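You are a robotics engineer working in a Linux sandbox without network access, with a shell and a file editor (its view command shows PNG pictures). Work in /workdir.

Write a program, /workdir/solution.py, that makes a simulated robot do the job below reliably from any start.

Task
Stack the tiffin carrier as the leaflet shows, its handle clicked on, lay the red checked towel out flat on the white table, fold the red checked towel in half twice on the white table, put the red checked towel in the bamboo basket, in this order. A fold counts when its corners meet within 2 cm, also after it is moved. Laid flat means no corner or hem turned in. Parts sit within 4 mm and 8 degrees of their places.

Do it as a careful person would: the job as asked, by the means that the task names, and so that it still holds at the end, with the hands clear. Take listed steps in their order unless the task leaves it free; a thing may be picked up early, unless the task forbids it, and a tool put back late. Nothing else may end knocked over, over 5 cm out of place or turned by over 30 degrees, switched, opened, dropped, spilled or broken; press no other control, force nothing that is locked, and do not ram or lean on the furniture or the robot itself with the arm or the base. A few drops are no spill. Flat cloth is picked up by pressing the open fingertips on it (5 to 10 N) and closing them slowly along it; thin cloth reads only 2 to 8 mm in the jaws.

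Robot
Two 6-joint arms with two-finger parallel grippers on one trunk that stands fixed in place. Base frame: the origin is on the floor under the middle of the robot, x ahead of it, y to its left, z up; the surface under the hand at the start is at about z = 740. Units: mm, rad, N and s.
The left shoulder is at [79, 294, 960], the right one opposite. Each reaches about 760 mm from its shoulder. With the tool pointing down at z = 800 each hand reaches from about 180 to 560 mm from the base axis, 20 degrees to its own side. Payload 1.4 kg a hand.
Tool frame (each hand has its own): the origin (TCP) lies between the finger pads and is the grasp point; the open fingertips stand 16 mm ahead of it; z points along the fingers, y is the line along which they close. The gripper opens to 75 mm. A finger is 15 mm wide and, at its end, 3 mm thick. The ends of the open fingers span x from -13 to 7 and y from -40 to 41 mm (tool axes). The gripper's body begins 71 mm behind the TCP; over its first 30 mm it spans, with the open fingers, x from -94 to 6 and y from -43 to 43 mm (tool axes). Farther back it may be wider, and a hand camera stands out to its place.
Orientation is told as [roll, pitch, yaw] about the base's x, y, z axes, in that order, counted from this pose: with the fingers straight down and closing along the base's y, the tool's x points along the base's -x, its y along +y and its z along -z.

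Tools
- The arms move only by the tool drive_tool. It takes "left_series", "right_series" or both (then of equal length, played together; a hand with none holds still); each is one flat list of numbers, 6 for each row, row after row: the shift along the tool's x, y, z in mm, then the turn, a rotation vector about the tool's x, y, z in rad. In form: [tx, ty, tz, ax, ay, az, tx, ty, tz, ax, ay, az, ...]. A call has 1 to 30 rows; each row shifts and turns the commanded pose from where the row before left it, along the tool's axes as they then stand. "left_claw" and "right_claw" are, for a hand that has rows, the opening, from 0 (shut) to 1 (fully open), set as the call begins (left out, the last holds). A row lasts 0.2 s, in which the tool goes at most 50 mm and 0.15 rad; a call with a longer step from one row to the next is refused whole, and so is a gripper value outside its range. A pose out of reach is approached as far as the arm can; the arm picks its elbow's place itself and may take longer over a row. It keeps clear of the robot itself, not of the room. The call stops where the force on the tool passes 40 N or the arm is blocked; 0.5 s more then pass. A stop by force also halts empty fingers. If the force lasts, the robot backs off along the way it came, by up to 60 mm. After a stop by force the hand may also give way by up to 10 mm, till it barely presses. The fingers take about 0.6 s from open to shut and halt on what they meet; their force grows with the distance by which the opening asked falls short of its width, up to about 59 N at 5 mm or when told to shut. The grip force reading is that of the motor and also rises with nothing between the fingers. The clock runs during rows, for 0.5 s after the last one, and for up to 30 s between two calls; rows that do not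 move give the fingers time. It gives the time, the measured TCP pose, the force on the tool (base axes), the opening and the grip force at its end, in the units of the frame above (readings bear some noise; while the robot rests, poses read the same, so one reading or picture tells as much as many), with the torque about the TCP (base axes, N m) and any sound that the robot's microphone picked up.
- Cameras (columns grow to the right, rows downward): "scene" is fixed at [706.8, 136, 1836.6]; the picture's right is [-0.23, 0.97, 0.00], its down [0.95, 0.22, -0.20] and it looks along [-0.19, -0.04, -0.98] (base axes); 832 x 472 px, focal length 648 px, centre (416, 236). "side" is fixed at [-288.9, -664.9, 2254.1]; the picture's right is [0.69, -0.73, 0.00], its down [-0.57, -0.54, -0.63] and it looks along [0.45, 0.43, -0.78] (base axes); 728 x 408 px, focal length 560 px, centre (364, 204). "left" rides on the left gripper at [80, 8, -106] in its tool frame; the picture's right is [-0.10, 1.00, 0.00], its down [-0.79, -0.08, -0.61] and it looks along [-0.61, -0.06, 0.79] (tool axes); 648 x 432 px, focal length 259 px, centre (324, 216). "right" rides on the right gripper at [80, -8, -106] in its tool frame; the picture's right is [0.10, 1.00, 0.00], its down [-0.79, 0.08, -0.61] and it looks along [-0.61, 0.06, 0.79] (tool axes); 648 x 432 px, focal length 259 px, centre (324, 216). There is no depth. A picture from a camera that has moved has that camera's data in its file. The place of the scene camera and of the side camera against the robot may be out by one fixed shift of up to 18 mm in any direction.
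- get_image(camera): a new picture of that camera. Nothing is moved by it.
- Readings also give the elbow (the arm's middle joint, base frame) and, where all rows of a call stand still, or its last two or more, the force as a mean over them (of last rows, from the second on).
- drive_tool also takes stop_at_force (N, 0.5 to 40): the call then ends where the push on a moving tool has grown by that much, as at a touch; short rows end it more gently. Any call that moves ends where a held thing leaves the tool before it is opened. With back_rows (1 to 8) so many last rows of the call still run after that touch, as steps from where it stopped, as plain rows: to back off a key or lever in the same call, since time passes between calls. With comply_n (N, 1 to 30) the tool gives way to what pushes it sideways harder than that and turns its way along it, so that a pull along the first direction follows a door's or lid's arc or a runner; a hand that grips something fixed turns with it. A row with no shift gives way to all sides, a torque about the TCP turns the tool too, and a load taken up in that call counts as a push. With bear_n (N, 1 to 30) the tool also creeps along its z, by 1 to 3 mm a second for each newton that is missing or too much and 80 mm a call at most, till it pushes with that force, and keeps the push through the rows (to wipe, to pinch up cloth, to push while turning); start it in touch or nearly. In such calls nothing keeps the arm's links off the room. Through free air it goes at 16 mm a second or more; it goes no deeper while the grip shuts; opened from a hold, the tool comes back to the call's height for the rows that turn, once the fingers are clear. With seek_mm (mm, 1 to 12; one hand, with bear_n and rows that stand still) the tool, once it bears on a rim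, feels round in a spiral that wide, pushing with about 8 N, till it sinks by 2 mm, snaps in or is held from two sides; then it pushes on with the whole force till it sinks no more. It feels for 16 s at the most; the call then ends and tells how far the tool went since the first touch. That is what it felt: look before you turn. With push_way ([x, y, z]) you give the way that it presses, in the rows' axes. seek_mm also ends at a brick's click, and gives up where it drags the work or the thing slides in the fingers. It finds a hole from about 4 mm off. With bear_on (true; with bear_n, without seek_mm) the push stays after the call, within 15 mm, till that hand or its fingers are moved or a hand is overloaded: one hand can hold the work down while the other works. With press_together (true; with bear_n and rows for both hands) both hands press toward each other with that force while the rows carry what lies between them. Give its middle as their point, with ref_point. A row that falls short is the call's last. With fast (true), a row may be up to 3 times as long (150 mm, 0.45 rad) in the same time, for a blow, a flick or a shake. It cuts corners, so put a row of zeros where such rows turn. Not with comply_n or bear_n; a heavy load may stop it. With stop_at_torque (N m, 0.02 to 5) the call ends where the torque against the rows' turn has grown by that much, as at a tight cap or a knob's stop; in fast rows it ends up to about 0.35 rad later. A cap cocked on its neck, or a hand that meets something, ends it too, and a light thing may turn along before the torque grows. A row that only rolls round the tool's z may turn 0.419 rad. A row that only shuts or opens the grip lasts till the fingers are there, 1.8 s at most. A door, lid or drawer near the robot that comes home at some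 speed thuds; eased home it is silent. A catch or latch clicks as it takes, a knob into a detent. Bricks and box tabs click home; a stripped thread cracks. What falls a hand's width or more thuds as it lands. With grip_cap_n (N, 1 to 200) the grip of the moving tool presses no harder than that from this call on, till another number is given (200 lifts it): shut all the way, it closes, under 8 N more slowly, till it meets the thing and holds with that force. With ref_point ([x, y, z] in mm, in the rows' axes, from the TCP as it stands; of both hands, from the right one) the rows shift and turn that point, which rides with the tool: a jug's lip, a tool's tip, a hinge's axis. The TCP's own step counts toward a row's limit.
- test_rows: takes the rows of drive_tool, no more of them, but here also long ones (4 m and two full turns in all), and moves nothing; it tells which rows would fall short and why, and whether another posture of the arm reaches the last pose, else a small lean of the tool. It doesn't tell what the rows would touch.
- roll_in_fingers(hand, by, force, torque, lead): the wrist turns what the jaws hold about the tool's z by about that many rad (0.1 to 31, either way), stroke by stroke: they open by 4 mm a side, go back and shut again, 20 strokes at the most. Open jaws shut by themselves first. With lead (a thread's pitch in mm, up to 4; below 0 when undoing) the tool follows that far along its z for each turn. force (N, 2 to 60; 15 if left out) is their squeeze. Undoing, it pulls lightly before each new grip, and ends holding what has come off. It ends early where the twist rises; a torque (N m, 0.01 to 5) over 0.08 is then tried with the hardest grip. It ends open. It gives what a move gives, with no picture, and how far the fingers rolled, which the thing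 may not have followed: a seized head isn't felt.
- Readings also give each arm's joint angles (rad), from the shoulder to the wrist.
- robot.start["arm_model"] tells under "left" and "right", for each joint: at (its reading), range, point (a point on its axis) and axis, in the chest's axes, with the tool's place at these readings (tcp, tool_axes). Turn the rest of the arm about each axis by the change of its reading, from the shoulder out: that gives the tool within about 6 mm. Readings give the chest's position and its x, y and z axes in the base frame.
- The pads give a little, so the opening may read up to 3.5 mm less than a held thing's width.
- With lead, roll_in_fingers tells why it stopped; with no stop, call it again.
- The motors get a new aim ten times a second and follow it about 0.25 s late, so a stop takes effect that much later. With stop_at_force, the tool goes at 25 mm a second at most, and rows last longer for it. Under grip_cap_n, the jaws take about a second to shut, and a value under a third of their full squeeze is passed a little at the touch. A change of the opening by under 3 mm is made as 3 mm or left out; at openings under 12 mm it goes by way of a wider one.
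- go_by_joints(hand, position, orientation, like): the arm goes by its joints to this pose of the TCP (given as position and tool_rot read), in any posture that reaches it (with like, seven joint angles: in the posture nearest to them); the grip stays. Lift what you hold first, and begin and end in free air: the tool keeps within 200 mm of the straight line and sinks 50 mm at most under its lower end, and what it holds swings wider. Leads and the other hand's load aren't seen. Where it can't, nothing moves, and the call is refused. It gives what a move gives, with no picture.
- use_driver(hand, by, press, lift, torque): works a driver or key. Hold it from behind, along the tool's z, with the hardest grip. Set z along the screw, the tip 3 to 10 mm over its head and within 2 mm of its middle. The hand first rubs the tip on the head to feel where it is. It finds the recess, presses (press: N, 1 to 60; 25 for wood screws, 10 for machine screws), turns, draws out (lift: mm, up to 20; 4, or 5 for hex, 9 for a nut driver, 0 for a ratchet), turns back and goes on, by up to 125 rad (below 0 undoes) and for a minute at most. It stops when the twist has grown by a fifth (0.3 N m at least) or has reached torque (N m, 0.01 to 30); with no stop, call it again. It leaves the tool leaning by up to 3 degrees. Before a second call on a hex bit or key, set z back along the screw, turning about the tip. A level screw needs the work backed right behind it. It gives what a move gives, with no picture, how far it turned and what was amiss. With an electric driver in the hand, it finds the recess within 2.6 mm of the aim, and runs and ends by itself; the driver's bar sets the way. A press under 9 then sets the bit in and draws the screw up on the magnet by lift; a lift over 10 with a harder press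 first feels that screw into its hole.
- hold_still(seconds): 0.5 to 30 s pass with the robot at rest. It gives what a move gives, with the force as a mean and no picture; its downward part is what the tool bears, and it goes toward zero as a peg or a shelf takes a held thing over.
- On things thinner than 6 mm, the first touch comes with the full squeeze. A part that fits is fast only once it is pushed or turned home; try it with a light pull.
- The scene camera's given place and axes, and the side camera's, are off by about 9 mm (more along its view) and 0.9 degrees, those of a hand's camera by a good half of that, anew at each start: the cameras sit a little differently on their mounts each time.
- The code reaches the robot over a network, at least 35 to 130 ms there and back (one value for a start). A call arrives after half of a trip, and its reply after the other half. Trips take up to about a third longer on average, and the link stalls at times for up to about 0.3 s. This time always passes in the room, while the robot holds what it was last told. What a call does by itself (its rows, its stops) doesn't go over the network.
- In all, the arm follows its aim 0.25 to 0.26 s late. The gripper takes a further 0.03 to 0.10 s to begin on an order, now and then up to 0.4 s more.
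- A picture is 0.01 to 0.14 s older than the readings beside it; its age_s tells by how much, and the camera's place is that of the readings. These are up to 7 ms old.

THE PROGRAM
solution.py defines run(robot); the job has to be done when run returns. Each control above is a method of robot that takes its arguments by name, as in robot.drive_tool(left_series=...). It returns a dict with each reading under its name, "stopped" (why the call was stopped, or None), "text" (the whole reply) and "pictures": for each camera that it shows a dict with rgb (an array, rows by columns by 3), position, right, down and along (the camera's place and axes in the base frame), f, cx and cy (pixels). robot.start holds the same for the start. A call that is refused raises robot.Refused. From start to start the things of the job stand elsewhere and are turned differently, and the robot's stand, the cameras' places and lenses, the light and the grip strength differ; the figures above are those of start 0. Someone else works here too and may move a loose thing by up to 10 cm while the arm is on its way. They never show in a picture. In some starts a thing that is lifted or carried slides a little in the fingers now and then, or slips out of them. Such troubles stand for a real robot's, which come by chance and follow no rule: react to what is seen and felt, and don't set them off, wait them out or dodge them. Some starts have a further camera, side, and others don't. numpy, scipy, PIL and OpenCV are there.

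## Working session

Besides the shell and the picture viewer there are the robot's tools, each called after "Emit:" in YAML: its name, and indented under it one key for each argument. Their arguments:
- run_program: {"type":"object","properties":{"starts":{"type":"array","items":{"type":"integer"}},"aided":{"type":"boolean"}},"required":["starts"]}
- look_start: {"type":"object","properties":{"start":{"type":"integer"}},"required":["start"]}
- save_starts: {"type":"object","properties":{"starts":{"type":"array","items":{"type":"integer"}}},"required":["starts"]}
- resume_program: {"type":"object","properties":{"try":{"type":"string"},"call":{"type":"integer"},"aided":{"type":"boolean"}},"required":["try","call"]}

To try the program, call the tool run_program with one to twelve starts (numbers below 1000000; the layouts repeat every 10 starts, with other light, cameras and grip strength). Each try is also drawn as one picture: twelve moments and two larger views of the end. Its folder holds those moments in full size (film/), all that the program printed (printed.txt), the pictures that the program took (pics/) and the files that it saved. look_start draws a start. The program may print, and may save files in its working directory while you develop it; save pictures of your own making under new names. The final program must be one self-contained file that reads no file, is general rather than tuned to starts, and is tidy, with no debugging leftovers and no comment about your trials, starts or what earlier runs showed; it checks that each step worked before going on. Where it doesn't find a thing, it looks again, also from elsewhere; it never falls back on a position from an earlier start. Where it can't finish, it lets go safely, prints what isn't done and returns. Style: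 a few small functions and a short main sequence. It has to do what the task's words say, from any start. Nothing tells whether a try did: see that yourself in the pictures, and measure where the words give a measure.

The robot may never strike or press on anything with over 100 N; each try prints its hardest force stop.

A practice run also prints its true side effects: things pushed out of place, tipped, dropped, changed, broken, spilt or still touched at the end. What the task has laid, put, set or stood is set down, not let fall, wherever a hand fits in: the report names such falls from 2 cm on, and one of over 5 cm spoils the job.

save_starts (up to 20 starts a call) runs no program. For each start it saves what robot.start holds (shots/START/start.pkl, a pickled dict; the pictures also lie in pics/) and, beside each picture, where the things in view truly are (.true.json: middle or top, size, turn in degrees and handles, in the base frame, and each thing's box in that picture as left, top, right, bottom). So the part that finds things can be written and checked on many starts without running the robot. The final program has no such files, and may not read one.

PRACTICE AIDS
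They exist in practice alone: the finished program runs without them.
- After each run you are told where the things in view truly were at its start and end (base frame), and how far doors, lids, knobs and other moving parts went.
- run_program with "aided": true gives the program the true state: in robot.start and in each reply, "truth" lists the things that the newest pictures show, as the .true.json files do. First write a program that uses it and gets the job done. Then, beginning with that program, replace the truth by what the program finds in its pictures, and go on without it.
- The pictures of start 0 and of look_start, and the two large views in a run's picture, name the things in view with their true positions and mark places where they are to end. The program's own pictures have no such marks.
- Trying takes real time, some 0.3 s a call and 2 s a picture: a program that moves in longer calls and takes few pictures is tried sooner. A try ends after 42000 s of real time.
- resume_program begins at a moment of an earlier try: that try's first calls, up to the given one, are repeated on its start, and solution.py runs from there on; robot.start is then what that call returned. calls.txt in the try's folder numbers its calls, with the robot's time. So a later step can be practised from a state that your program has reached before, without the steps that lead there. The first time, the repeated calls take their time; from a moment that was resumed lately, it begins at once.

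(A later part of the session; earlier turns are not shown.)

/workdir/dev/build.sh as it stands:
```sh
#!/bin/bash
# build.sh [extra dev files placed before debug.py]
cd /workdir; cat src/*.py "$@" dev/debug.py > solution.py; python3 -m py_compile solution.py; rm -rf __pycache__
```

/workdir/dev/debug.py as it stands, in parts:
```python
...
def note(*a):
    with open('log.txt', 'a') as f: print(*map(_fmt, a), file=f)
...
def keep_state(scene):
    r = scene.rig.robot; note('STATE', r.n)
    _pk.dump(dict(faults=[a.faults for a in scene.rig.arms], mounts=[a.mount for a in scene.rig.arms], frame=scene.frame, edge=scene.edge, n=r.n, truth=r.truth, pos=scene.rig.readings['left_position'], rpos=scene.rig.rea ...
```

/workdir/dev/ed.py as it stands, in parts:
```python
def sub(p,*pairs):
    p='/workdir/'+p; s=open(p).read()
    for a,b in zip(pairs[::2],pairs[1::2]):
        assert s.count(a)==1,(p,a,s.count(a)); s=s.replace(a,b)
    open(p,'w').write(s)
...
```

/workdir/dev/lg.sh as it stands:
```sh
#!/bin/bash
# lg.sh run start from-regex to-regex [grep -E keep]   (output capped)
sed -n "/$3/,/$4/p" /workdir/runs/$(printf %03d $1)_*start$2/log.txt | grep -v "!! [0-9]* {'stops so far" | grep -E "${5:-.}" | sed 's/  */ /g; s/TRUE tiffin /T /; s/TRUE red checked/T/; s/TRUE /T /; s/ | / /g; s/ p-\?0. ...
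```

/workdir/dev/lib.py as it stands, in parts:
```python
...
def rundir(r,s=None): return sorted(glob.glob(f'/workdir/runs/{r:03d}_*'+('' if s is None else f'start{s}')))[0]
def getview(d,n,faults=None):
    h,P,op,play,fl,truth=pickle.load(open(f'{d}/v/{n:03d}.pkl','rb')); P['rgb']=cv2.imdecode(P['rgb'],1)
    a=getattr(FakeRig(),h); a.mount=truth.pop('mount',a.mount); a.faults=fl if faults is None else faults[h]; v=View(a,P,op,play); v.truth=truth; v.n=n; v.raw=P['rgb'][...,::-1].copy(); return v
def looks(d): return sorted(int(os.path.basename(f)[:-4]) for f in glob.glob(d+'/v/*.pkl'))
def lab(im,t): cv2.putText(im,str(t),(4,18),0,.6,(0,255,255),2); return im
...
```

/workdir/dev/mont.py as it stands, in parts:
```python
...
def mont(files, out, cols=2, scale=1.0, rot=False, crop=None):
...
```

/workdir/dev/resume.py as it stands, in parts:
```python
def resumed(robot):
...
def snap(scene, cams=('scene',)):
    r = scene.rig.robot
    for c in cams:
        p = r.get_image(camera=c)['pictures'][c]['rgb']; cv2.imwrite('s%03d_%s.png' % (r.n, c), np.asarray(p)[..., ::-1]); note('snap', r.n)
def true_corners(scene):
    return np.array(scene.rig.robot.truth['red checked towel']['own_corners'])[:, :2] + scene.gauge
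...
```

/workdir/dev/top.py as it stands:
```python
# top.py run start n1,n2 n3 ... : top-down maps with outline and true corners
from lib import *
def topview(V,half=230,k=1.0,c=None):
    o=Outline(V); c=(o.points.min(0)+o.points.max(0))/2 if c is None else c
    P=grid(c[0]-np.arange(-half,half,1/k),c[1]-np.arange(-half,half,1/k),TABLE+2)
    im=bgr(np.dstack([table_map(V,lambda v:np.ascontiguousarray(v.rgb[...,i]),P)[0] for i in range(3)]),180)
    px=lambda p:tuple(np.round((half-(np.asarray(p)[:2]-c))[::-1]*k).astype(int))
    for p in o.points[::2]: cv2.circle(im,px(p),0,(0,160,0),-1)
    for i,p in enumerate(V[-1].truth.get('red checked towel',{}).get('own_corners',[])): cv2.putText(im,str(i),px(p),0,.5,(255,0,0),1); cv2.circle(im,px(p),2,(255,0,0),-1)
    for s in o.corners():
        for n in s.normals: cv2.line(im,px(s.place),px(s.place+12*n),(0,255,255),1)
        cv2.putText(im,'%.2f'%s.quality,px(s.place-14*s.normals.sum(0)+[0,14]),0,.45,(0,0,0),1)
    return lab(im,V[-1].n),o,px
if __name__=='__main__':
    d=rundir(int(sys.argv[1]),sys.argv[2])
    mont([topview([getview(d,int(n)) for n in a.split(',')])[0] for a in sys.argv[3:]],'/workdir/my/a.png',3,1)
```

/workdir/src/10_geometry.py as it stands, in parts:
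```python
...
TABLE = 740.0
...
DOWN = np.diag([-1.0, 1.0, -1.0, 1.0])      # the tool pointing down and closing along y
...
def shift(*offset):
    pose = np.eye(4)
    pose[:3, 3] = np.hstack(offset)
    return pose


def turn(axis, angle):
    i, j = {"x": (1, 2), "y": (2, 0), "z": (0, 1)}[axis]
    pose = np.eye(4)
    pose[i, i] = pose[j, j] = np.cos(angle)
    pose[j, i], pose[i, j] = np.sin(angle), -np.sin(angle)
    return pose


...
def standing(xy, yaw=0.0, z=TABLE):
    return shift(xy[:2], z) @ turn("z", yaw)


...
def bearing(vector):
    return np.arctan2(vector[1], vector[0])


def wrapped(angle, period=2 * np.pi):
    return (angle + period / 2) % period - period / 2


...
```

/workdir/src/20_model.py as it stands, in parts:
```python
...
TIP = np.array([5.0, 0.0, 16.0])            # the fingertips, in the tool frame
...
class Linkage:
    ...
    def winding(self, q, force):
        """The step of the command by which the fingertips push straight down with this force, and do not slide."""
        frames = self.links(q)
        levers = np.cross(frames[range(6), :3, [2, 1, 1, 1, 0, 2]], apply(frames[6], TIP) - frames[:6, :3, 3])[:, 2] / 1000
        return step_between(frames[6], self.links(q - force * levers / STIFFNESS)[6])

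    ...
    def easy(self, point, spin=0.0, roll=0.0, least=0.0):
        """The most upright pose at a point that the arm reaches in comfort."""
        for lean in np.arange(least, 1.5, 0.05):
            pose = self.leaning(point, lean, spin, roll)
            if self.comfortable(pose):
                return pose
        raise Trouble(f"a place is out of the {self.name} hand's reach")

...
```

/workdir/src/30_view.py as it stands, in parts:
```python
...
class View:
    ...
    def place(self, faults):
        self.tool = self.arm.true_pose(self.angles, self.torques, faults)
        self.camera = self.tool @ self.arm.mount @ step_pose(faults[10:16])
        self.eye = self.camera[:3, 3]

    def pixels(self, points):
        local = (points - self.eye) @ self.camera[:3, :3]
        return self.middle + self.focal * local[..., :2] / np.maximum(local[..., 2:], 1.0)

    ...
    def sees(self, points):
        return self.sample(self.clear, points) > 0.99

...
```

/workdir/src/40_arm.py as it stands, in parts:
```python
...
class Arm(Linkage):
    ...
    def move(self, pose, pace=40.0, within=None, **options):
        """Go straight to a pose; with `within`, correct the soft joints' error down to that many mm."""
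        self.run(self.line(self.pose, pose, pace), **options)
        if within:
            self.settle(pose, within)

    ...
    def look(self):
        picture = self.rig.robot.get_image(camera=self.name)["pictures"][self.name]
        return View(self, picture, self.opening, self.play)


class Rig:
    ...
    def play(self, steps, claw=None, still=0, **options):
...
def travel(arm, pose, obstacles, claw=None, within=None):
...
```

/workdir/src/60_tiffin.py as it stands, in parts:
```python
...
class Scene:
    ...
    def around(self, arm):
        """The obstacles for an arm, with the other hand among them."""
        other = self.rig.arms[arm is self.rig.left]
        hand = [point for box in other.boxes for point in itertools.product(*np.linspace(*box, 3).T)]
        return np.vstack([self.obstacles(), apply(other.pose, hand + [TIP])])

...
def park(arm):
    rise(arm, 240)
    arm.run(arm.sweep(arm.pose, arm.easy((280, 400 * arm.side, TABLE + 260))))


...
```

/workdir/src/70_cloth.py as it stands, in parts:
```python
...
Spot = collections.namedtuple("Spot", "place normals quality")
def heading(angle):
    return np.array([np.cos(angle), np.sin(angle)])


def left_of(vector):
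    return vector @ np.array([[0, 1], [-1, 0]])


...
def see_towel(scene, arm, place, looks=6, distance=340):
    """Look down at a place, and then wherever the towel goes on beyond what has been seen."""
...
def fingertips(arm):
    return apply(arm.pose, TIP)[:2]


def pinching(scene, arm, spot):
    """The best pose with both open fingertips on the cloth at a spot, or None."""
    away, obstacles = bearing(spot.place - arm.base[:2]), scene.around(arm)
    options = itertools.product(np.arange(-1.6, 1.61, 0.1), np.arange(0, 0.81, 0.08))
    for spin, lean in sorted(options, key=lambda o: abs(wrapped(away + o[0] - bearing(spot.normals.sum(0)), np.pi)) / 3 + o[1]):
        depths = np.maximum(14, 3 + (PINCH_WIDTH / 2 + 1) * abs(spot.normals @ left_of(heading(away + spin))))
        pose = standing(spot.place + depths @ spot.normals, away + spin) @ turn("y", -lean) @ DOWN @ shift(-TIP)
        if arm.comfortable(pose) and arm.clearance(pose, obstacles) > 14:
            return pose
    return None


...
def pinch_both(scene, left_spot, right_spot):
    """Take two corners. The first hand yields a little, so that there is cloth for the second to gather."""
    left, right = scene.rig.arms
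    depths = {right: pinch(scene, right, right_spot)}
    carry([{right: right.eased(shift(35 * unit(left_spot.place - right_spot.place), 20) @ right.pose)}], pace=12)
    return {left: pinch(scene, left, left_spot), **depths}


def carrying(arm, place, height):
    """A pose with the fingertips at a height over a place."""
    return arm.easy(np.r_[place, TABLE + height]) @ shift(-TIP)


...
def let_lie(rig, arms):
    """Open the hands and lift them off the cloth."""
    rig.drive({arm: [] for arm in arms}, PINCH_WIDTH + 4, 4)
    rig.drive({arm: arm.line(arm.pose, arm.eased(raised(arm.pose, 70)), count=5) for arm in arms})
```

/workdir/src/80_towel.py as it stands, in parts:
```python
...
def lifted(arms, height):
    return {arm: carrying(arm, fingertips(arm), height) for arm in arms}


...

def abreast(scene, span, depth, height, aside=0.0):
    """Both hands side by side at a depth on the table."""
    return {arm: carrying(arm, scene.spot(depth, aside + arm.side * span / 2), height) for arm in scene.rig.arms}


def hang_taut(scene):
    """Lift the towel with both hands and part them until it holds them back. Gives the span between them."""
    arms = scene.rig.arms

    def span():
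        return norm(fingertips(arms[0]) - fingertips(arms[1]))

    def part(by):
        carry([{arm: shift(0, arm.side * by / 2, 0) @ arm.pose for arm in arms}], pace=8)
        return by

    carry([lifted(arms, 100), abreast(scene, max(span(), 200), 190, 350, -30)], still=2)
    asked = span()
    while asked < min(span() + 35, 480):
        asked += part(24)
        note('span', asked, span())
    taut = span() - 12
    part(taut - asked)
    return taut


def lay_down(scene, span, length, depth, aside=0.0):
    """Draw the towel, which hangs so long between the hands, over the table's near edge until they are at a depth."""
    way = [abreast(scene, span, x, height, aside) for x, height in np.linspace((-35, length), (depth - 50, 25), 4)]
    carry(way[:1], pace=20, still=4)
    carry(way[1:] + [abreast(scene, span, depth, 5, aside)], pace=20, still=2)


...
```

View /workdir/my/a.png

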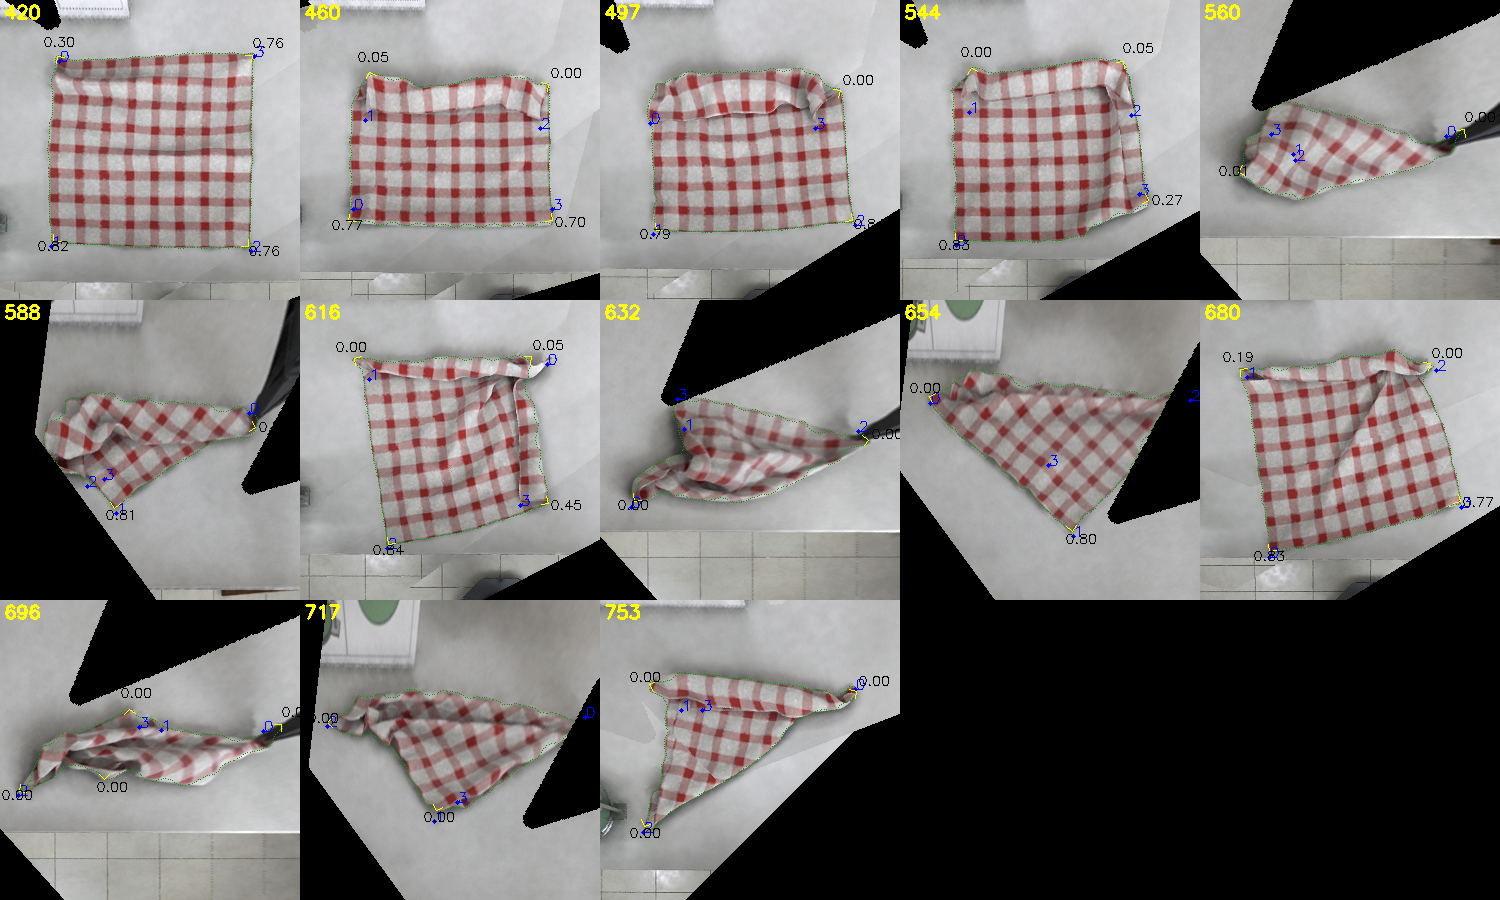

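```bash
cd /workdir/dev; CAP=3500 ./lg.sh 24 29 "^pinch left .383" "look 454" ; for s in 20 21 22 23 24 25 26 27 28 29; do d=../runs/011_*start$s; echo $s $(grep ^real $d/log.txt) $(stat -c %y $(ls $d/v/* | head -1) | cut -c12-19) $(stat -c %y $d/log.txt | cut -c12-19); done; nproc; df -h /workdir | tail -1
```

```text
pinch left [383.5,84.9] <404.8 60.4 756.0 y-22.2> [22.7,12.7] 2.70 441
 . 442 l t554 n17 <513.8 13.9 1085.1 y-32.3 p-45.0 r0.3> F [0.7,-0.6,0.6] op 2.70
 . 442 r t554 n17 <514.1 -211.4 1090.5 y11.2 p-34.3 r0.2> F [5.8,1.2,3.8] op 2.40
 T towel ([[510,46,832],[509,21,1059],[481,-229,1080],[521,-277,838]],0.17,1118)
 . 443 l t555 n2 <514.8 23.2 1083.4 y-32.1 p-45.1 r-0.1> F [0.8,-1.3,0.6] op 2.70
 . 443 r t555 n2 <514.9 -221.6 1087.1 y10.8 p-33.9 r0.5> F [0.0,1.7,-0.2] op 2.40
 T towel ([[530,52,829],[510,30,1057],[481,-238,1078],[528,-273,832]],0.14,1115)
span 249.37 244.81
 . 444 l t556 n2 <514.1 25.5 1087.0 y-32.3 p-46.3 r-1.4> F [4.9,-5.6,3.3] op 2.70
 . 444 r t556 n2 <514.0 -225.0 1087.5 y11.0 p-34.1 r2.1> F [3.2,2.1,1.8] op 2.40
 T towel ([[535,52,833],[509,30,1060],[481,-241,1078],[534,-272,831]],0.14,1115)
span 273.37 250.50
 . 445 l t557 n2 <512.0 27.6 1090.4 y-32.4 p-47.3 r-3.2> F [3.1,-5.7,2.0] op 2.70
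 . 445 r t557 n2 <513.2 -226.3 1088.5 y11.1 p-34.4 r3.9> F [-0.3,4.8,-0.1] op 2.40
 T towel ([[544,54,837],[507,31,1064],[480,-242,1078],[535,-270,832]],0.13,1119)
span 297.37 253.94
 . 446 l t558 n4 <516.1 23.2 1086.8 y-32.2 p-45.8 r-0.5> F [-2.9,1.0,-1.8] op 2.70
 . 446 r t558 n4 <514.8 -220.8 1091.4 y10.9 p-34.6 r1.1> F [-1.6,1.1,-1.2] op 2.40
 T towel ([[551,49,833],[512,30,1061],[481,-237,1081],[538,-275,837]],0.14,1119)
 . 447 l t562 n16 <291.9 50.5 994.7 y-46.2 p-7.6 r0.3> F [2.1,-0.4,-0.4] op 2.70
 . 447 r t562 n16 <294.7 -188.6 995.0 y24.2 p-2.0 r-0.5> F [0.2,0.6,0.3] op 2.40
 T towel ([[345,91,742],[279,68,977],[266,-212,1004],[345,-240,741]],0.21,1009)
 . 448 l t567 n23 <606.1 48.9 750.7 y-25.1 p-31.3 r0.1> F [-0.1,0.1,-0.4] op 2.70
 . 448 r t567 n23 <606.8 -188.9 748.3 y12.3 p-20.2 r-0.2> F [-5.1,-0.7,2.1] op 2.40
 T towel ([[434,94,744],[592,70,742],[571,-207,747],[434,-239,741]],0.67,773)
 . 449 l t573 n4 <607.1 49.7 747.5 y-25.0 p-31.7 r0.4> F [0.5,-0.4,0.1] op 50.10
 . 449 r t573 n4 <606.0 -189.2 747.3 y12.0 p-20.1 r-0.3> F [-1.3,-0.3,-0.1] op 50.40
 T towel ([[434,93,745],[582,74,743],[565,-210,754],[434,-239,741]],0.69,769)
 . 450 l t575 n5 <605.2 50.7 807.1 y-25.0 p-30.8 r0.4> F [-3.6,2.1,-0.9] op 50.10
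 . 450 r t575 n5 <603.5 -189.9 808.0 y12.0 p-19.1 r-0.2> F [-5.6,-2.2,-1.0] op 50.40
 T towel ([[434,93,745],[582,74,743],[569,-219,749],[434,-239,741]],0.69,768)
 . 451 l t577 n8 <607.6 49.1 973.3 y-25.0 p-42.4 r0.2> F [4.7,-1.9,2.3] op 50.10
 . 452 l t580 n13 <277.5 397.7 984.7 y24.6 p-3.6 r-0.4> F [2.9,1.7,1.0] op 50.10
 . 453 r t582 n6 <456.5 -50.9 932.8 y31.4 p-14.6 r-0.2> F [-2.3,-1.6,-1.0] op 0.00
 look 454 right
20 real 523.16 06:29:23 06:38:02
21 real 496.66 06:29:24 06:37:36
22 real 445.23 06:29:38 06:37:00
23
24 real 675.76 06:29:22 06:40:34
25 real 451.09 06:29:39 06:37:07
26
27 real 499.30 06:29:39 06:37:56
28 real 450.72 06:29:38 06:37:05
29 real 444.34 06:29:21 06:36:41
2
/dev/vda        252G  3.8G   78G   5% /grep: ../runs/011_*start23/log.txt: No such file or directory
ls: cannot access '../runs/011_*start23/v/*': No such file or directory
stat: missing operand
Try 'stat --help' for more information.
stat: cannot statx '../runs/011_*start23/log.txt': No such file or directory
grep: ../runs/011_*start26/log.txt: No such file or directory
ls: cannot access '../runs/011_*start26/v/*': No such file or directory
stat: missing operand
Try 'stat --help' for more information.
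stat: cannot statx '../runs/011_*start26/log.txt': No such file or directory
```

```bash
cd /workdir/dev; cat ed.py
python3 - <<'E'
from ed import *
sub('70_cloth', '''    options = itertools.product(np.arange(-1.6, 1.61, 0.1), np.arange(0, 0.81, 0.08))
    for spin, lean in sorted(options, key=lambda o: abs(wrapped(away + o[0] - bearing(spot.normals.sum(0)), np.pi)) / 3 + o[1]):''',
'''    wanted = wrapped(bearing(left_of(spot.normals.sum(0))) + arm.side, np.pi) - arm.side
    options = itertools.product(np.arange(-1.9, 1.91, 0.1), np.arange(0, 0.81, 0.08))
    for spin, lean in sorted(options, key=lambda o: abs(away + o[0] - wanted) + o[1] / 2):''')
sub('70_cloth', '''def carrying(arm, place, height):
    """A pose with the fingertips at a height over a place."""
    return arm.easy(np.r_[place, TABLE + height]) @ shift(-TIP)''', '''def carrying(arm, place, height, yaw=0.0):
    """A pose with the fingertips at a height over a place."""
    return arm.easy(np.r_[place, TABLE + height], np.clip(yaw - bearing(place - arm.base[:2]), -1.8, 1.8)) @ shift(-TIP)''')
sub('80_towel', '''    return {arm: carrying(arm, fingertips(arm), height) for arm in arms}''', '''    return {arm: carrying(arm, fingertips(arm), height, arm.angles[[0, 5]].sum()) for arm in arms}''')
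sub('80_towel', '''def abreast(scene, span, depth, height, aside=0.0):''', '''def abreast(scene, span, depth, height, aside=0.0, yaw=0.8):''')
sub('80_towel', '''aside + arm.side * span / 2), height) for''', '''aside + arm.side * span / 2), height, -arm.side * yaw) for''')
sub('80_towel', '''abreast(scene, max(span(), 200), 190, 350, -30)''', '''abreast(scene, max(span(), 230), 190, 350, -30, 1.0)''')
E
cat > x9.py <<'E'
def run(robot):
    scene = resumed(robot); left, right = scene.rig.arms
    C = true_corners(scene); mid = C.mean(0)
    def spot(p):
        a = bearing(mid - p); return Spot(p, np.array([heading(a - np.pi / 4), heading(a + np.pi / 4)]), 0.8)
    near = sorted(sorted(C, key=lambda p: p[0])[:2], key=lambda p: -p[1])
    park(left)
    pinch_both(scene, *map(spot, near))
    span = hang_taut(scene); left.look(); right.look(); snap(scene)
    lay_down(scene, span, 300, 325); left.look(); right.look(); snap(scene)
    let_lie(scene.rig, scene.rig.arms)
    park(left); o = see_towel(scene, right, scene.spot(180, 0)); keep_state(scene)
E
./build.sh dev/resume.py dev/x9.py; ls ../runs/022*/ | head -20
```

```text
def sub(p,*pairs):
    p='/workdir/'+p; s=open(p).read()
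    for a,b in zip(pairs[::2],pairs[1::2]):
        assert s.count(a)==1,(p,a,s.count(a)); s=s.replace(a,b)
    open(p,'w').write(s)
def cut(p,a,b,new):
    p='/workdir/'+p; s=open(p).read(); i=s.index(a); j=s.index(b,i+1) if b else len(s); open(p,'w').write(s[:i]+new+s[j:])
calls.txt
film
film.png
log.txt
pics
printed.txt
solution.py
state374.pkl
state411.pkl
vTraceback (most recent call last):
  File "<stdin>", line 2, in <module>
  File "/workdir/dev/ed.py", line 2, in sub
    p='/workdir/'+p; s=open(p).read()
                       ~~~~^^^
FileNotFoundError: [Errno 2] No such file or directory: '/workdir/70_cloth'
```

```bash
cd /workdir/dev; cat > ed.py <<'E'
import glob
def _p(p): return '/workdir/'+p if '/' in p else glob.glob('/workdir/src/'+p+'*')[0]
def sub(p,*pairs):
    p=_p(p); s=open(p).read()
    for a,b in zip(pairs[::2],pairs[1::2]):
        assert s.count(a)==1,(p,a,s.count(a)); s=s.replace(a,b)
    open(p,'w').write(s)
def cut(p,a,b,new):
    p=_p(p); s=open(p).read(); i=s.index(a); j=s.index(b,i+1) if b else len(s); open(p,'w').write(s[:i]+new+s[j:])
E
python3 - <<'E'
from ed import *
sub('70_cloth', '''    options = itertools.product(np.arange(-1.6, 1.61, 0.1), np.arange(0, 0.81, 0.08))
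    for spin, lean in sorted(options, key=lambda o: abs(wrapped(away + o[0] - bearing(spot.normals.sum(0)), np.pi)) / 3 + o[1]):''',
'''    wanted = wrapped(bearing(left_of(spot.normals.sum(0))) + arm.side, np.pi) - arm.side
    options = itertools.product(np.arange(-1.9, 1.91, 0.1), np.arange(0, 0.81, 0.08))
    for spin, lean in sorted(options, key=lambda o: abs(away + o[0] - wanted) + o[1] / 2):''')
sub('70_cloth', '''def carrying(arm, place, height):
    """A pose with the fingertips at a height over a place."""
    return arm.easy(np.r_[place, TABLE + height]) @ shift(-TIP)''', '''def carrying(arm, place, height, yaw=0.0):
    """A pose with the fingertips at a height over a place."""
    return arm.easy(np.r_[place, TABLE + height], np.clip(yaw - bearing(place - arm.base[:2]), -1.8, 1.8)) @ shift(-TIP)''')
sub('80_towel', '''    return {arm: carrying(arm, fingertips(arm), height) for arm in arms}''', '''    return {arm: carrying(arm, fingertips(arm), height, arm.angles[[0, 5]].sum()) for arm in arms}''')
sub('80_towel', '''def abreast(scene, span, depth, height, aside=0.0):''', '''def abreast(scene, span, depth, height, aside=0.0, yaw=0.8):''')
sub('80_towel', '''aside + arm.side * span / 2), height) for''', '''aside + arm.side * span / 2), height, -arm.side * yaw) for''')
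sub('80_towel', '''abreast(scene, max(span(), 200), 190, 350, -30)''', '''abreast(scene, max(span(), 230), 190, 350, -30, 1.0)''')
E
./build.sh dev/resume.py dev/x9.py
```

```text
(no output)
```

Emit:
resume_program:
  try: "022_start29"
  call: 411
  aided: true

```text
start 29: the program ran to its end; ended at 587 s after 49 calls; force stops 0; side effects: none; picture: runs/025_start29/film.png
truly, at the start (base frame, mm): tiffin frame middle [420.0, 250.0, 831.0], turned -90.0 degrees; rice tier middle [441.0, -83.0, 766.0], turned 21.0 degrees; rendang tier middle [404.0, 87.0, 766.0], turned 93.0 degrees; green bean tier middle [560.0, 250.0, 766.0], turned -90.0 degrees; tiffin lid middle [610.0, -94.0, 753.0], turned -95.0 degrees; tiffin handle middle [571.0, 71.0, 749.0], turned -92.0 degrees; red checked towel middle [569.0, -303.0, 762.0], its own corners [[670.0, -248.0, 750.0], [600.0, -325.0, 741.0], [478.0, -380.0, 741.0], [575.0, -252.0, 776.0]], 21% lying open; white table top [737.0, 240.0, 740.0], turned -90.0 degrees; towel basket top [465.0, 463.0, 744.0], turned -88.0 degrees; bamboo basket middle [465.0, 463.0, 757.0], turned -88.0 degrees
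truly, at the end (base frame, mm): tiffin frame middle [419.0, 250.0, 831.0], turned -90.0 degrees; rice tier middle [419.0, 250.0, 770.0], turned -90.0 degrees; rendang tier middle [418.0, 249.0, 816.0], turned -91.0 degrees; green bean tier middle [418.0, 251.0, 862.0], turned -90.0 degrees; tiffin lid middle [420.0, 251.0, 895.0], turned -82.0 degrees; tiffin handle middle [419.0, 250.0, 923.0], turned -90.0 degrees; red checked towel middle [521.0, -75.0, 742.0], its own corners [[346.0, 81.0, 741.0], [668.0, 80.0, 763.0], [659.0, -198.0, 778.0], [365.0, -252.0, 745.0]], 97% lying open; white table top [737.0, 240.0, 740.0], turned -90.0 degrees; towel basket top [465.0, 463.0, 744.0], turned -88.0 degrees; bamboo basket middle [465.0, 463.0, 757.0], turned -88.0 degrees; leaflet middle [857.0, 178.0, 873.0], turned -91.0 degrees
```

```bash
cd /workdir/dev; CAP=4500 ./lg.sh 25 29 "resumed" "real" "pinch|span|snap|look|T towel|!!|^towel" | tail -32; python3 - <<'E'
from top import *
d=rundir(25,29); L=looks(d); print(L)
ims=[lab(getview(d,n).raw[:368].copy(),n) for n in L[1:8] if n!=L[2]]
l=[l.split()[1] for l in open(d+'/log.txt') if l.startswith('towel')][-1]
t=topview([getview(d,int(n)) for n in l.split(',')],230,0.8)[0]
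ims.append(np.pad(t,((0,0),(0,648-t.shape[1]),(0,0))))
for f in sorted(glob.glob(d+'/s[0-9]*.png')): ims.append(cv2.resize(cv2.imread(f),(648,368)))
mont(ims,'/workdir/my/a.png',3,0.75)
E
```

```text
 look 414 right
 look 422 right
pinch right [385.8,-224.9] <406.7 -205.0 756.0 y121.8> [22.7,15.8] 2.10 422
 look 425
 look 433
pinch left [377.9,89.0] <393.9 65.2 756.0 y-136.7> [21.1,19.3] 2.40 433
span 268.96 265.53
span 292.96 273.82
span 316.96 280.32
 look 439
 look 440 right
snap 441
 look 444
 look 445 right
snap 446
 look 452 right
 look 454 right
 look 456 right
 look 458 right
 look 460 right
towel 452,454,456,458,460 ([376.2,-250.3] 0.80) ([353.7,83.0] 0.73) ([694.0,92.3] 0.53) ([700.3,-204.6] 0.09)
[414, 422, 425, 433, 439, 440, 444, 445, 452, 454, 456, 458, 460]
```

View /workdir/my/a.png

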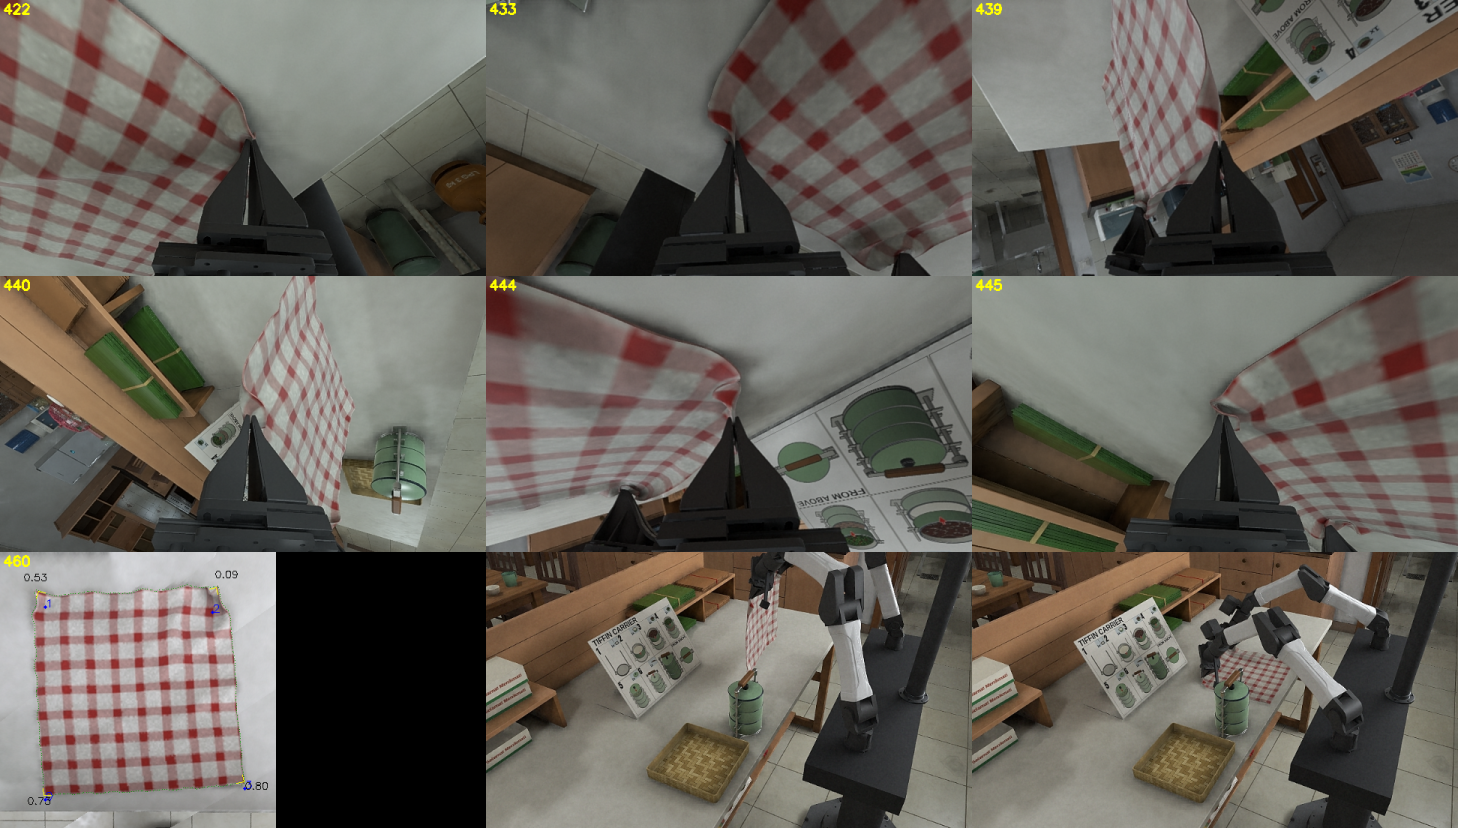

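```bash
cd /workdir/dev; CAP=3000 ./lg.sh 25 29 "snap 441" "real" | grep -v look; python3 - <<'E'
from top import *
d=rundir(25,29); ims=[]
for n in (452,454,456,458,460):
    v=getview(d,n)
    for p in ([680,85,750],[680,-205,755]):
        if v.sees(np.array([p],float))[0]:
            c=v.pixels(np.array(p,float)).astype(int); im=np.pad(v.raw,((60,60),(60,60),(0,0)))[c[1]:c[1]+120,c[0]:c[0]+120]
            ims.append(lab(cv2.resize(im,None,fx=3,fy=3,interpolation=cv2.INTER_CUBIC),n))
mont(ims[:8],'/workdir/my/a.png',4,1)
E
```

```text
snap 441
 . 442 l t564 n16 <294.1 62.5 1038.5 y-45.5 p-16.3 r0.7> F [0.9,-1.9,0.8] op 2.40
 . 442 r t564 n16 <293.9 -201.7 1038.4 y46.3 p-12.6 r-6.0> F [0.9,0.3,0.0] op 2.10
 T towel ([[250,83,740],[287,55,1029],[292,-180,1032],[310,-235,740]],09,1069)
 . 443 l t570 n26 <647.1 59.7 753.1 y-52.3 p-36.7 r18.7> F [-1.0,0.0,1.6] op 2.40
 . 443 r t570 n26 <647.5 -202.7 749.0 y49.5 p-22.7 r-17.7> F [1.9,0.4,0.5] op 1.80
 T towel ([[346,80,741],[638,48,745],[641,-182,747],[365,-252,746]],0.91,779)
 T towel ([[346,80,741],[639,48,745],[642,-182,747],[365,-252,746]],0.91,779)
snap 446
 . 447 l t572 n4 <647.9 63.5 749.8 y-52.0 p-36.4 r18.8> F [0.1,0.7,0.3] op 50.10
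 . 447 r t572 n4 <653.6 -206.1 751.7 y49.7 p-23.3 r-19.1> F [1.5,0.2,0.6] op 50.10
 T towel ([[346,81,741],[662,70,765],[631,-171,746],[365,-252,746]],0.95,765)
 . 448 l t574 n5 <646.5 64.4 809.3 y-51.7 p-35.7 r18.4> F [-3.1,2.7,0.7] op 50.10
 . 448 r t574 n5 <647.5 -207.8 807.7 y49.2 p-21.7 r-17.9> F [2.4,0.6,-0.9] op 50.40
 T towel ([[346,81,741],[668,80,763],[660,-198,778],[365,-252,745]],0.97,778)
 . 449 l t576 n8 <649.0 66.8 982.6 y-54.8 p-42.7 r24.0> F [4.0,-1.9,1.2] op 50.10
 T towel ([[346,81,741],[668,80,763],[659,-198,778],[365,-252,745]],0.97,778)
 . 450 l t579 n13 <278.9 399.9 985.8 y24.0 p-2.8 r0.9> F [2.3,0.4,1.4] op 50.10
 . 451 r t581 n6 <454.0 -90.5 939.7 y27.5 p-12.0 r-0.3> F [6.2,2.7,1.6] op 0.00
 . 453 r t582 n2 <511.5 -37.6 926.6 y29.1 p-23.1 r0.2> F [2.1,-0.5,1.1] op 0.00
 . 455 r t584 n4 <402.9 -140.7 938.6 y23.8 p-2.6 r0.1> F [4.2,1.6,1.5] op 0.00
 . 457 r t585 n2 <359.5 -210.0 946.0 y15.4 p2.7 r0.1> F [4.6,2.0,1.3] op 0.00
 . 459 r t587 n8 <575.3 21.5 894.3 y30.9 p-37.1 r-0.2> F [-7.2,-4.6,-0.9] op 0.00
towel 452,454,456,458,460 ([376.2,-250.3] 0.80) ([353.7,83.0] 0.73) ([694.0,92.3] 0.53) ([700.3,-204.6] 0.09)
STATE 460
real 200.49
```

View /workdir/my/a.png

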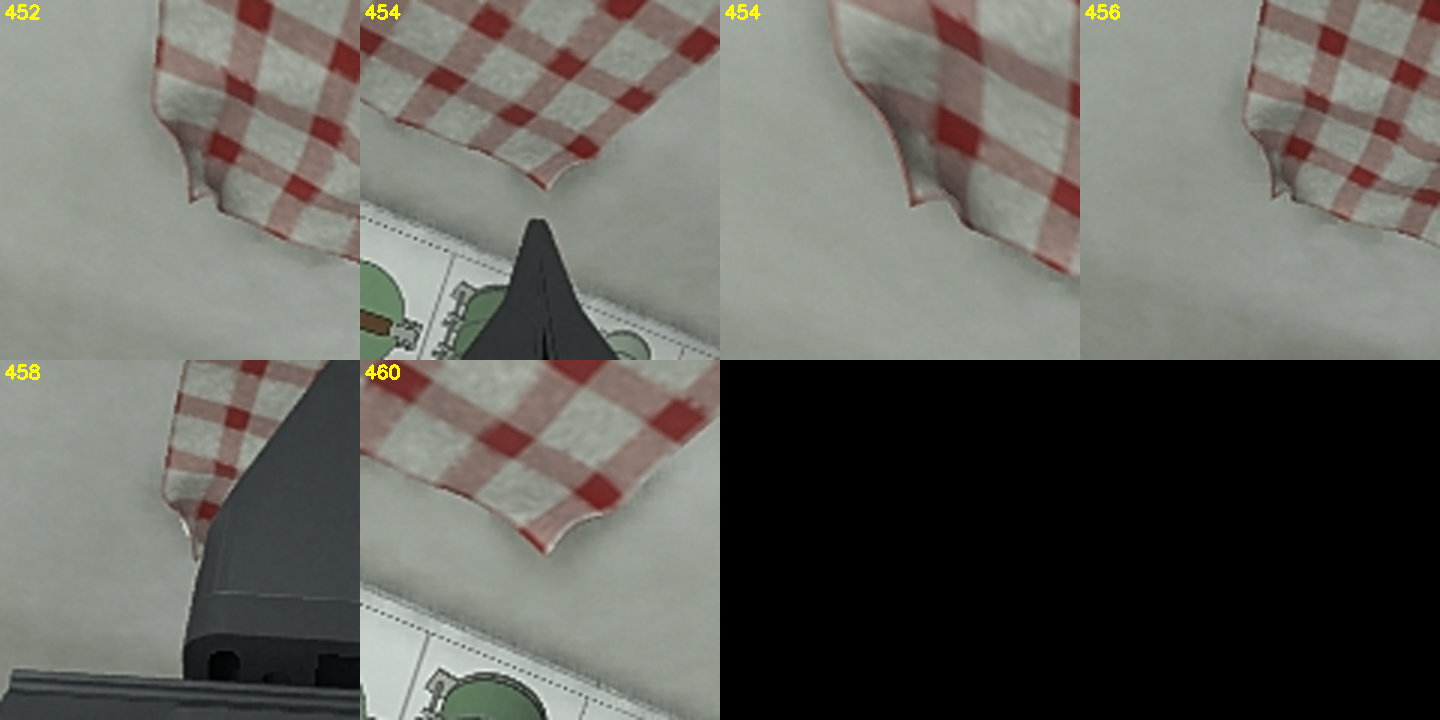

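```bash
cd /workdir/dev; cat > x10.py <<'E'
def run(robot):
    scene = resumed(robot); left, right = scene.rig.arms
    for arm, p, out in ((right, np.array([698., -235]), heading(-0.75)), (left, np.array([686., 90]), heading(0.8))):
        def pose(d, h): 
            q = p + d * out
            return standing(q, bearing(q - arm.base[:2]), TABLE + h) @ turn('y', -0.72) @ DOWN @ shift(-TIP)
        travel(arm, pose(-85, 50), scene.around(arm), claw=0)
        arm.move(pose(-85, 8), pace=10, within=2)
        arm.move(pose(-40, 7), pace=8); arm.look()
        arm.move(pose(-15, 7), pace=8); arm.look()
        arm.move(pose(10, 7), pace=8)
        arm.move(pose(0, 50), pace=15); arm.look(); note('SWEPT')
        arm.move(pose(-12, 50), pace=15)
        arm.move(pose(-12, 3), pace=8, within=2.5)
        step = arm.winding(arm.angles, 1.5); arm.rig.play({arm: [step] * 4}); arm.look(); arm.rig.play({arm: [-step] * 4})
        arm.move(pose(-12, 50), pace=15); arm.look(); note('PATTED')
        park(arm)
    o = see_towel(scene, right, scene.spot(180, 0)); keep_state(scene)
E
./build.sh dev/resume.py dev/x10.py
```

```text
(no output)
```

Emit:
resume_program:
  try: "025_start29"
  call: 460
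  aided: true

```text
start 29: the program ran to its end; ended at 620 s after 26 calls; force stops 0; side effects: serbet is still touched; picture: runs/026_start29/film.png
truly, at the start (base frame, mm): tiffin frame middle [420.0, 250.0, 831.0], turned -90.0 degrees; rice tier middle [441.0, -83.0, 766.0], turned 21.0 degrees; rendang tier middle [404.0, 87.0, 766.0], turned 93.0 degrees; green bean tier middle [560.0, 250.0, 766.0], turned -90.0 degrees; tiffin lid middle [610.0, -94.0, 753.0], turned -95.0 degrees; tiffin handle middle [571.0, 71.0, 749.0], turned -92.0 degrees; red checked towel middle [569.0, -303.0, 762.0], its own corners [[670.0, -248.0, 750.0], [600.0, -325.0, 741.0], [478.0, -380.0, 741.0], [575.0, -252.0, 776.0]], 21% lying open; white table top [737.0, 240.0, 740.0], turned -90.0 degrees; towel basket top [465.0, 463.0, 744.0], turned -88.0 degrees; bamboo basket middle [465.0, 463.0, 757.0], turned -88.0 degrees
truly, at the end (base frame, mm): tiffin frame middle [419.0, 250.0, 831.0], turned -90.0 degrees; rice tier middle [419.0, 250.0, 770.0], turned -90.0 degrees; rendang tier middle [418.0, 249.0, 816.0], turned -91.0 degrees; green bean tier middle [418.0, 251.0, 862.0], turned -90.0 degrees; tiffin lid middle [420.0, 251.0, 895.0], turned -82.0 degrees; tiffin handle middle [419.0, 250.0, 923.0], turned -90.0 degrees; red checked towel middle [521.0, -75.0, 741.0], its own corners [[346.0, 81.0, 741.0], [680.0, 91.0, 748.0], [686.0, -229.0, 744.0], [365.0, -252.0, 745.0]], 98% lying open; white table top [737.0, 240.0, 740.0], turned -90.0 degrees; towel basket top [465.0, 463.0, 744.0], turned -88.0 degrees; leaflet middle [857.0, 178.0, 873.0], turned -91.0 degrees; bamboo basket middle [465.0, 463.0, 757.0], turned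 -88.0 degrees
ptions)
           ~~~~~~~~~~~~~~^^^^^^^^^^^^^^^^^^^^^^^^^^^^^^^^^^^^^^
  File "solution.py", line 554, in drive
    raise Trouble("a move is out of reach")
<run_path>.Trouble: a move is out of reach
```

```bash
cd /workdir/dev; CAP=5000 ./lg.sh 26 29 "resumed" "real" | grep -v look | sed 's/ F \[.*//' 
```

```text
resumed 460 <423.6 250.6 y89.0> <326.0 0.0 y-0.0> [4.6,0.6]
 . 461 r t589 n6 <639.7 -174.4 792.7 y12.9 p-41.4 r-0.2>
 . 462 r t591 n5 <635.4 -176.2 747.8 y12.4 p-41.2 r-0.1>
 . 463 r t593 n6 <668.2 -206.7 746.2 y8.3 p-41.5 r0.2>
 T towel ([[346,81,741],[668,80,763],[686,-229,749],[365,-252,745]],0.98,763)
 . 465 r t594 n4 <685.8 -225.0 746.1 y6.5 p-41.1 r0.1>
 T towel ([[346,81,741],[668,80,763],[687,-229,743],[365,-252,745]],0.98,763)
 . 467 r t596 n4 <705.2 -240.3 746.1 y5.4 p-41.2 r-0.1>
 T towel ([[346,81,741],[668,80,763],[686,-229,746],[365,-252,745]],0.98,763)
 . 468 r t597 n3 <699.2 -240.6 784.3 y5.4 p-40.9 r-0.0>
SWEPT
 . 470 r t598 n2 <687.3 -227.2 788.3 y6.6 p-40.8 r0.1>
 . 471 r t600 n6 <691.6 -226.5 752.7 y6.6 p-42.0 r0.1>
 . 472 r t600 n1 <689.7 -227.3 742.7 y6.6 p-41.5 r-0.1>
 T towel ([[346,81,741],[668,80,763],[686,-230,741],[365,-252,745]],0.98,763)
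 . 473 r t602 n4 <688.0 -227.1 740.8 y6.7 p-41.2 r-0.0>
 T towel ([[346,81,741],[668,80,763],[686,-230,740],[365,-252,745]],0.98,763)
 . 475 r t603 n4 <692.6 -226.2 743.9 y6.8 p-41.8 r-0.2>
 T towel ([[346,81,741],[668,80,763],[687,-229,741],[365,-252,745]],0.98,763)
 . 476 r t605 n4 <685.3 -227.2 776.8 y6.8 p-39.9 r-0.2>
 T towel ([[346,81,741],[668,80,763],[686,-229,744],[365,-252,745]],0.98,763)
PATTED
 . 478 r t608 n10 <686.8 -227.6 980.1 y6.8 p-46.8 r-0.2>
 . 479 r t610 n11 <277.2 -395.7 982.9 y-24.0 p-0.5 r0.3>
 . 480 l t614 n16 <625.8 28.5 794.1 y-24.8 p-41.6 r-0.5>
 . 481 l t616 n5 <627.2 28.2 751.6 y-25.1 p-41.4 r-0.3>
 . 482 l t617 n1 <626.3 28.8 747.1 y-25.7 p-41.1 r0.1>
 . 483 l t619 n6 <656.6 57.6 745.3 y-22.6 p-41.5 r0.2>
 . 485 l t620 n4 <676.0 80.1 747.3 y-19.7 p-41.1 r-0.1>
 T towel ([[346,81,741],[680,91,748],[686,-229,744],[365,-252,745]],0.98,750)
Traceback (most recent call last):
 File "solution.py", line 1769, in run
 try: _run(_Spy(robot))
 ~~~~^^^^^^^^^^^^^
 File "solution.py", line 1706, in run
 arm.move(pose(10, 7), pace=8)
 ~~~~~~~~^^^^^^^^^^^^^^^^^^^^^
 File "solution.py", line 519, in move
 self.run(self.line(self.pose, pose, pace), **options)
 ~~~~~~~~^^^^^^^^^^^^^^^^^^^^^^^^^^^^^^^^^^^^^^^^^^^^^
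 File "solution.py", line 515, in run
 return self.rig.drive({self: path}, claw, still, **options)
 ~~~~~~~~~~~~~~^^^^^^^^^^^^^^^^^^^^^^^^^^^^^^^^^^^^^^
 File "solution.py", line 554, in drive
 raise Trouble("a move is out of reach")
<run_path>.Trouble: a move is out of reach
real 53.05
```

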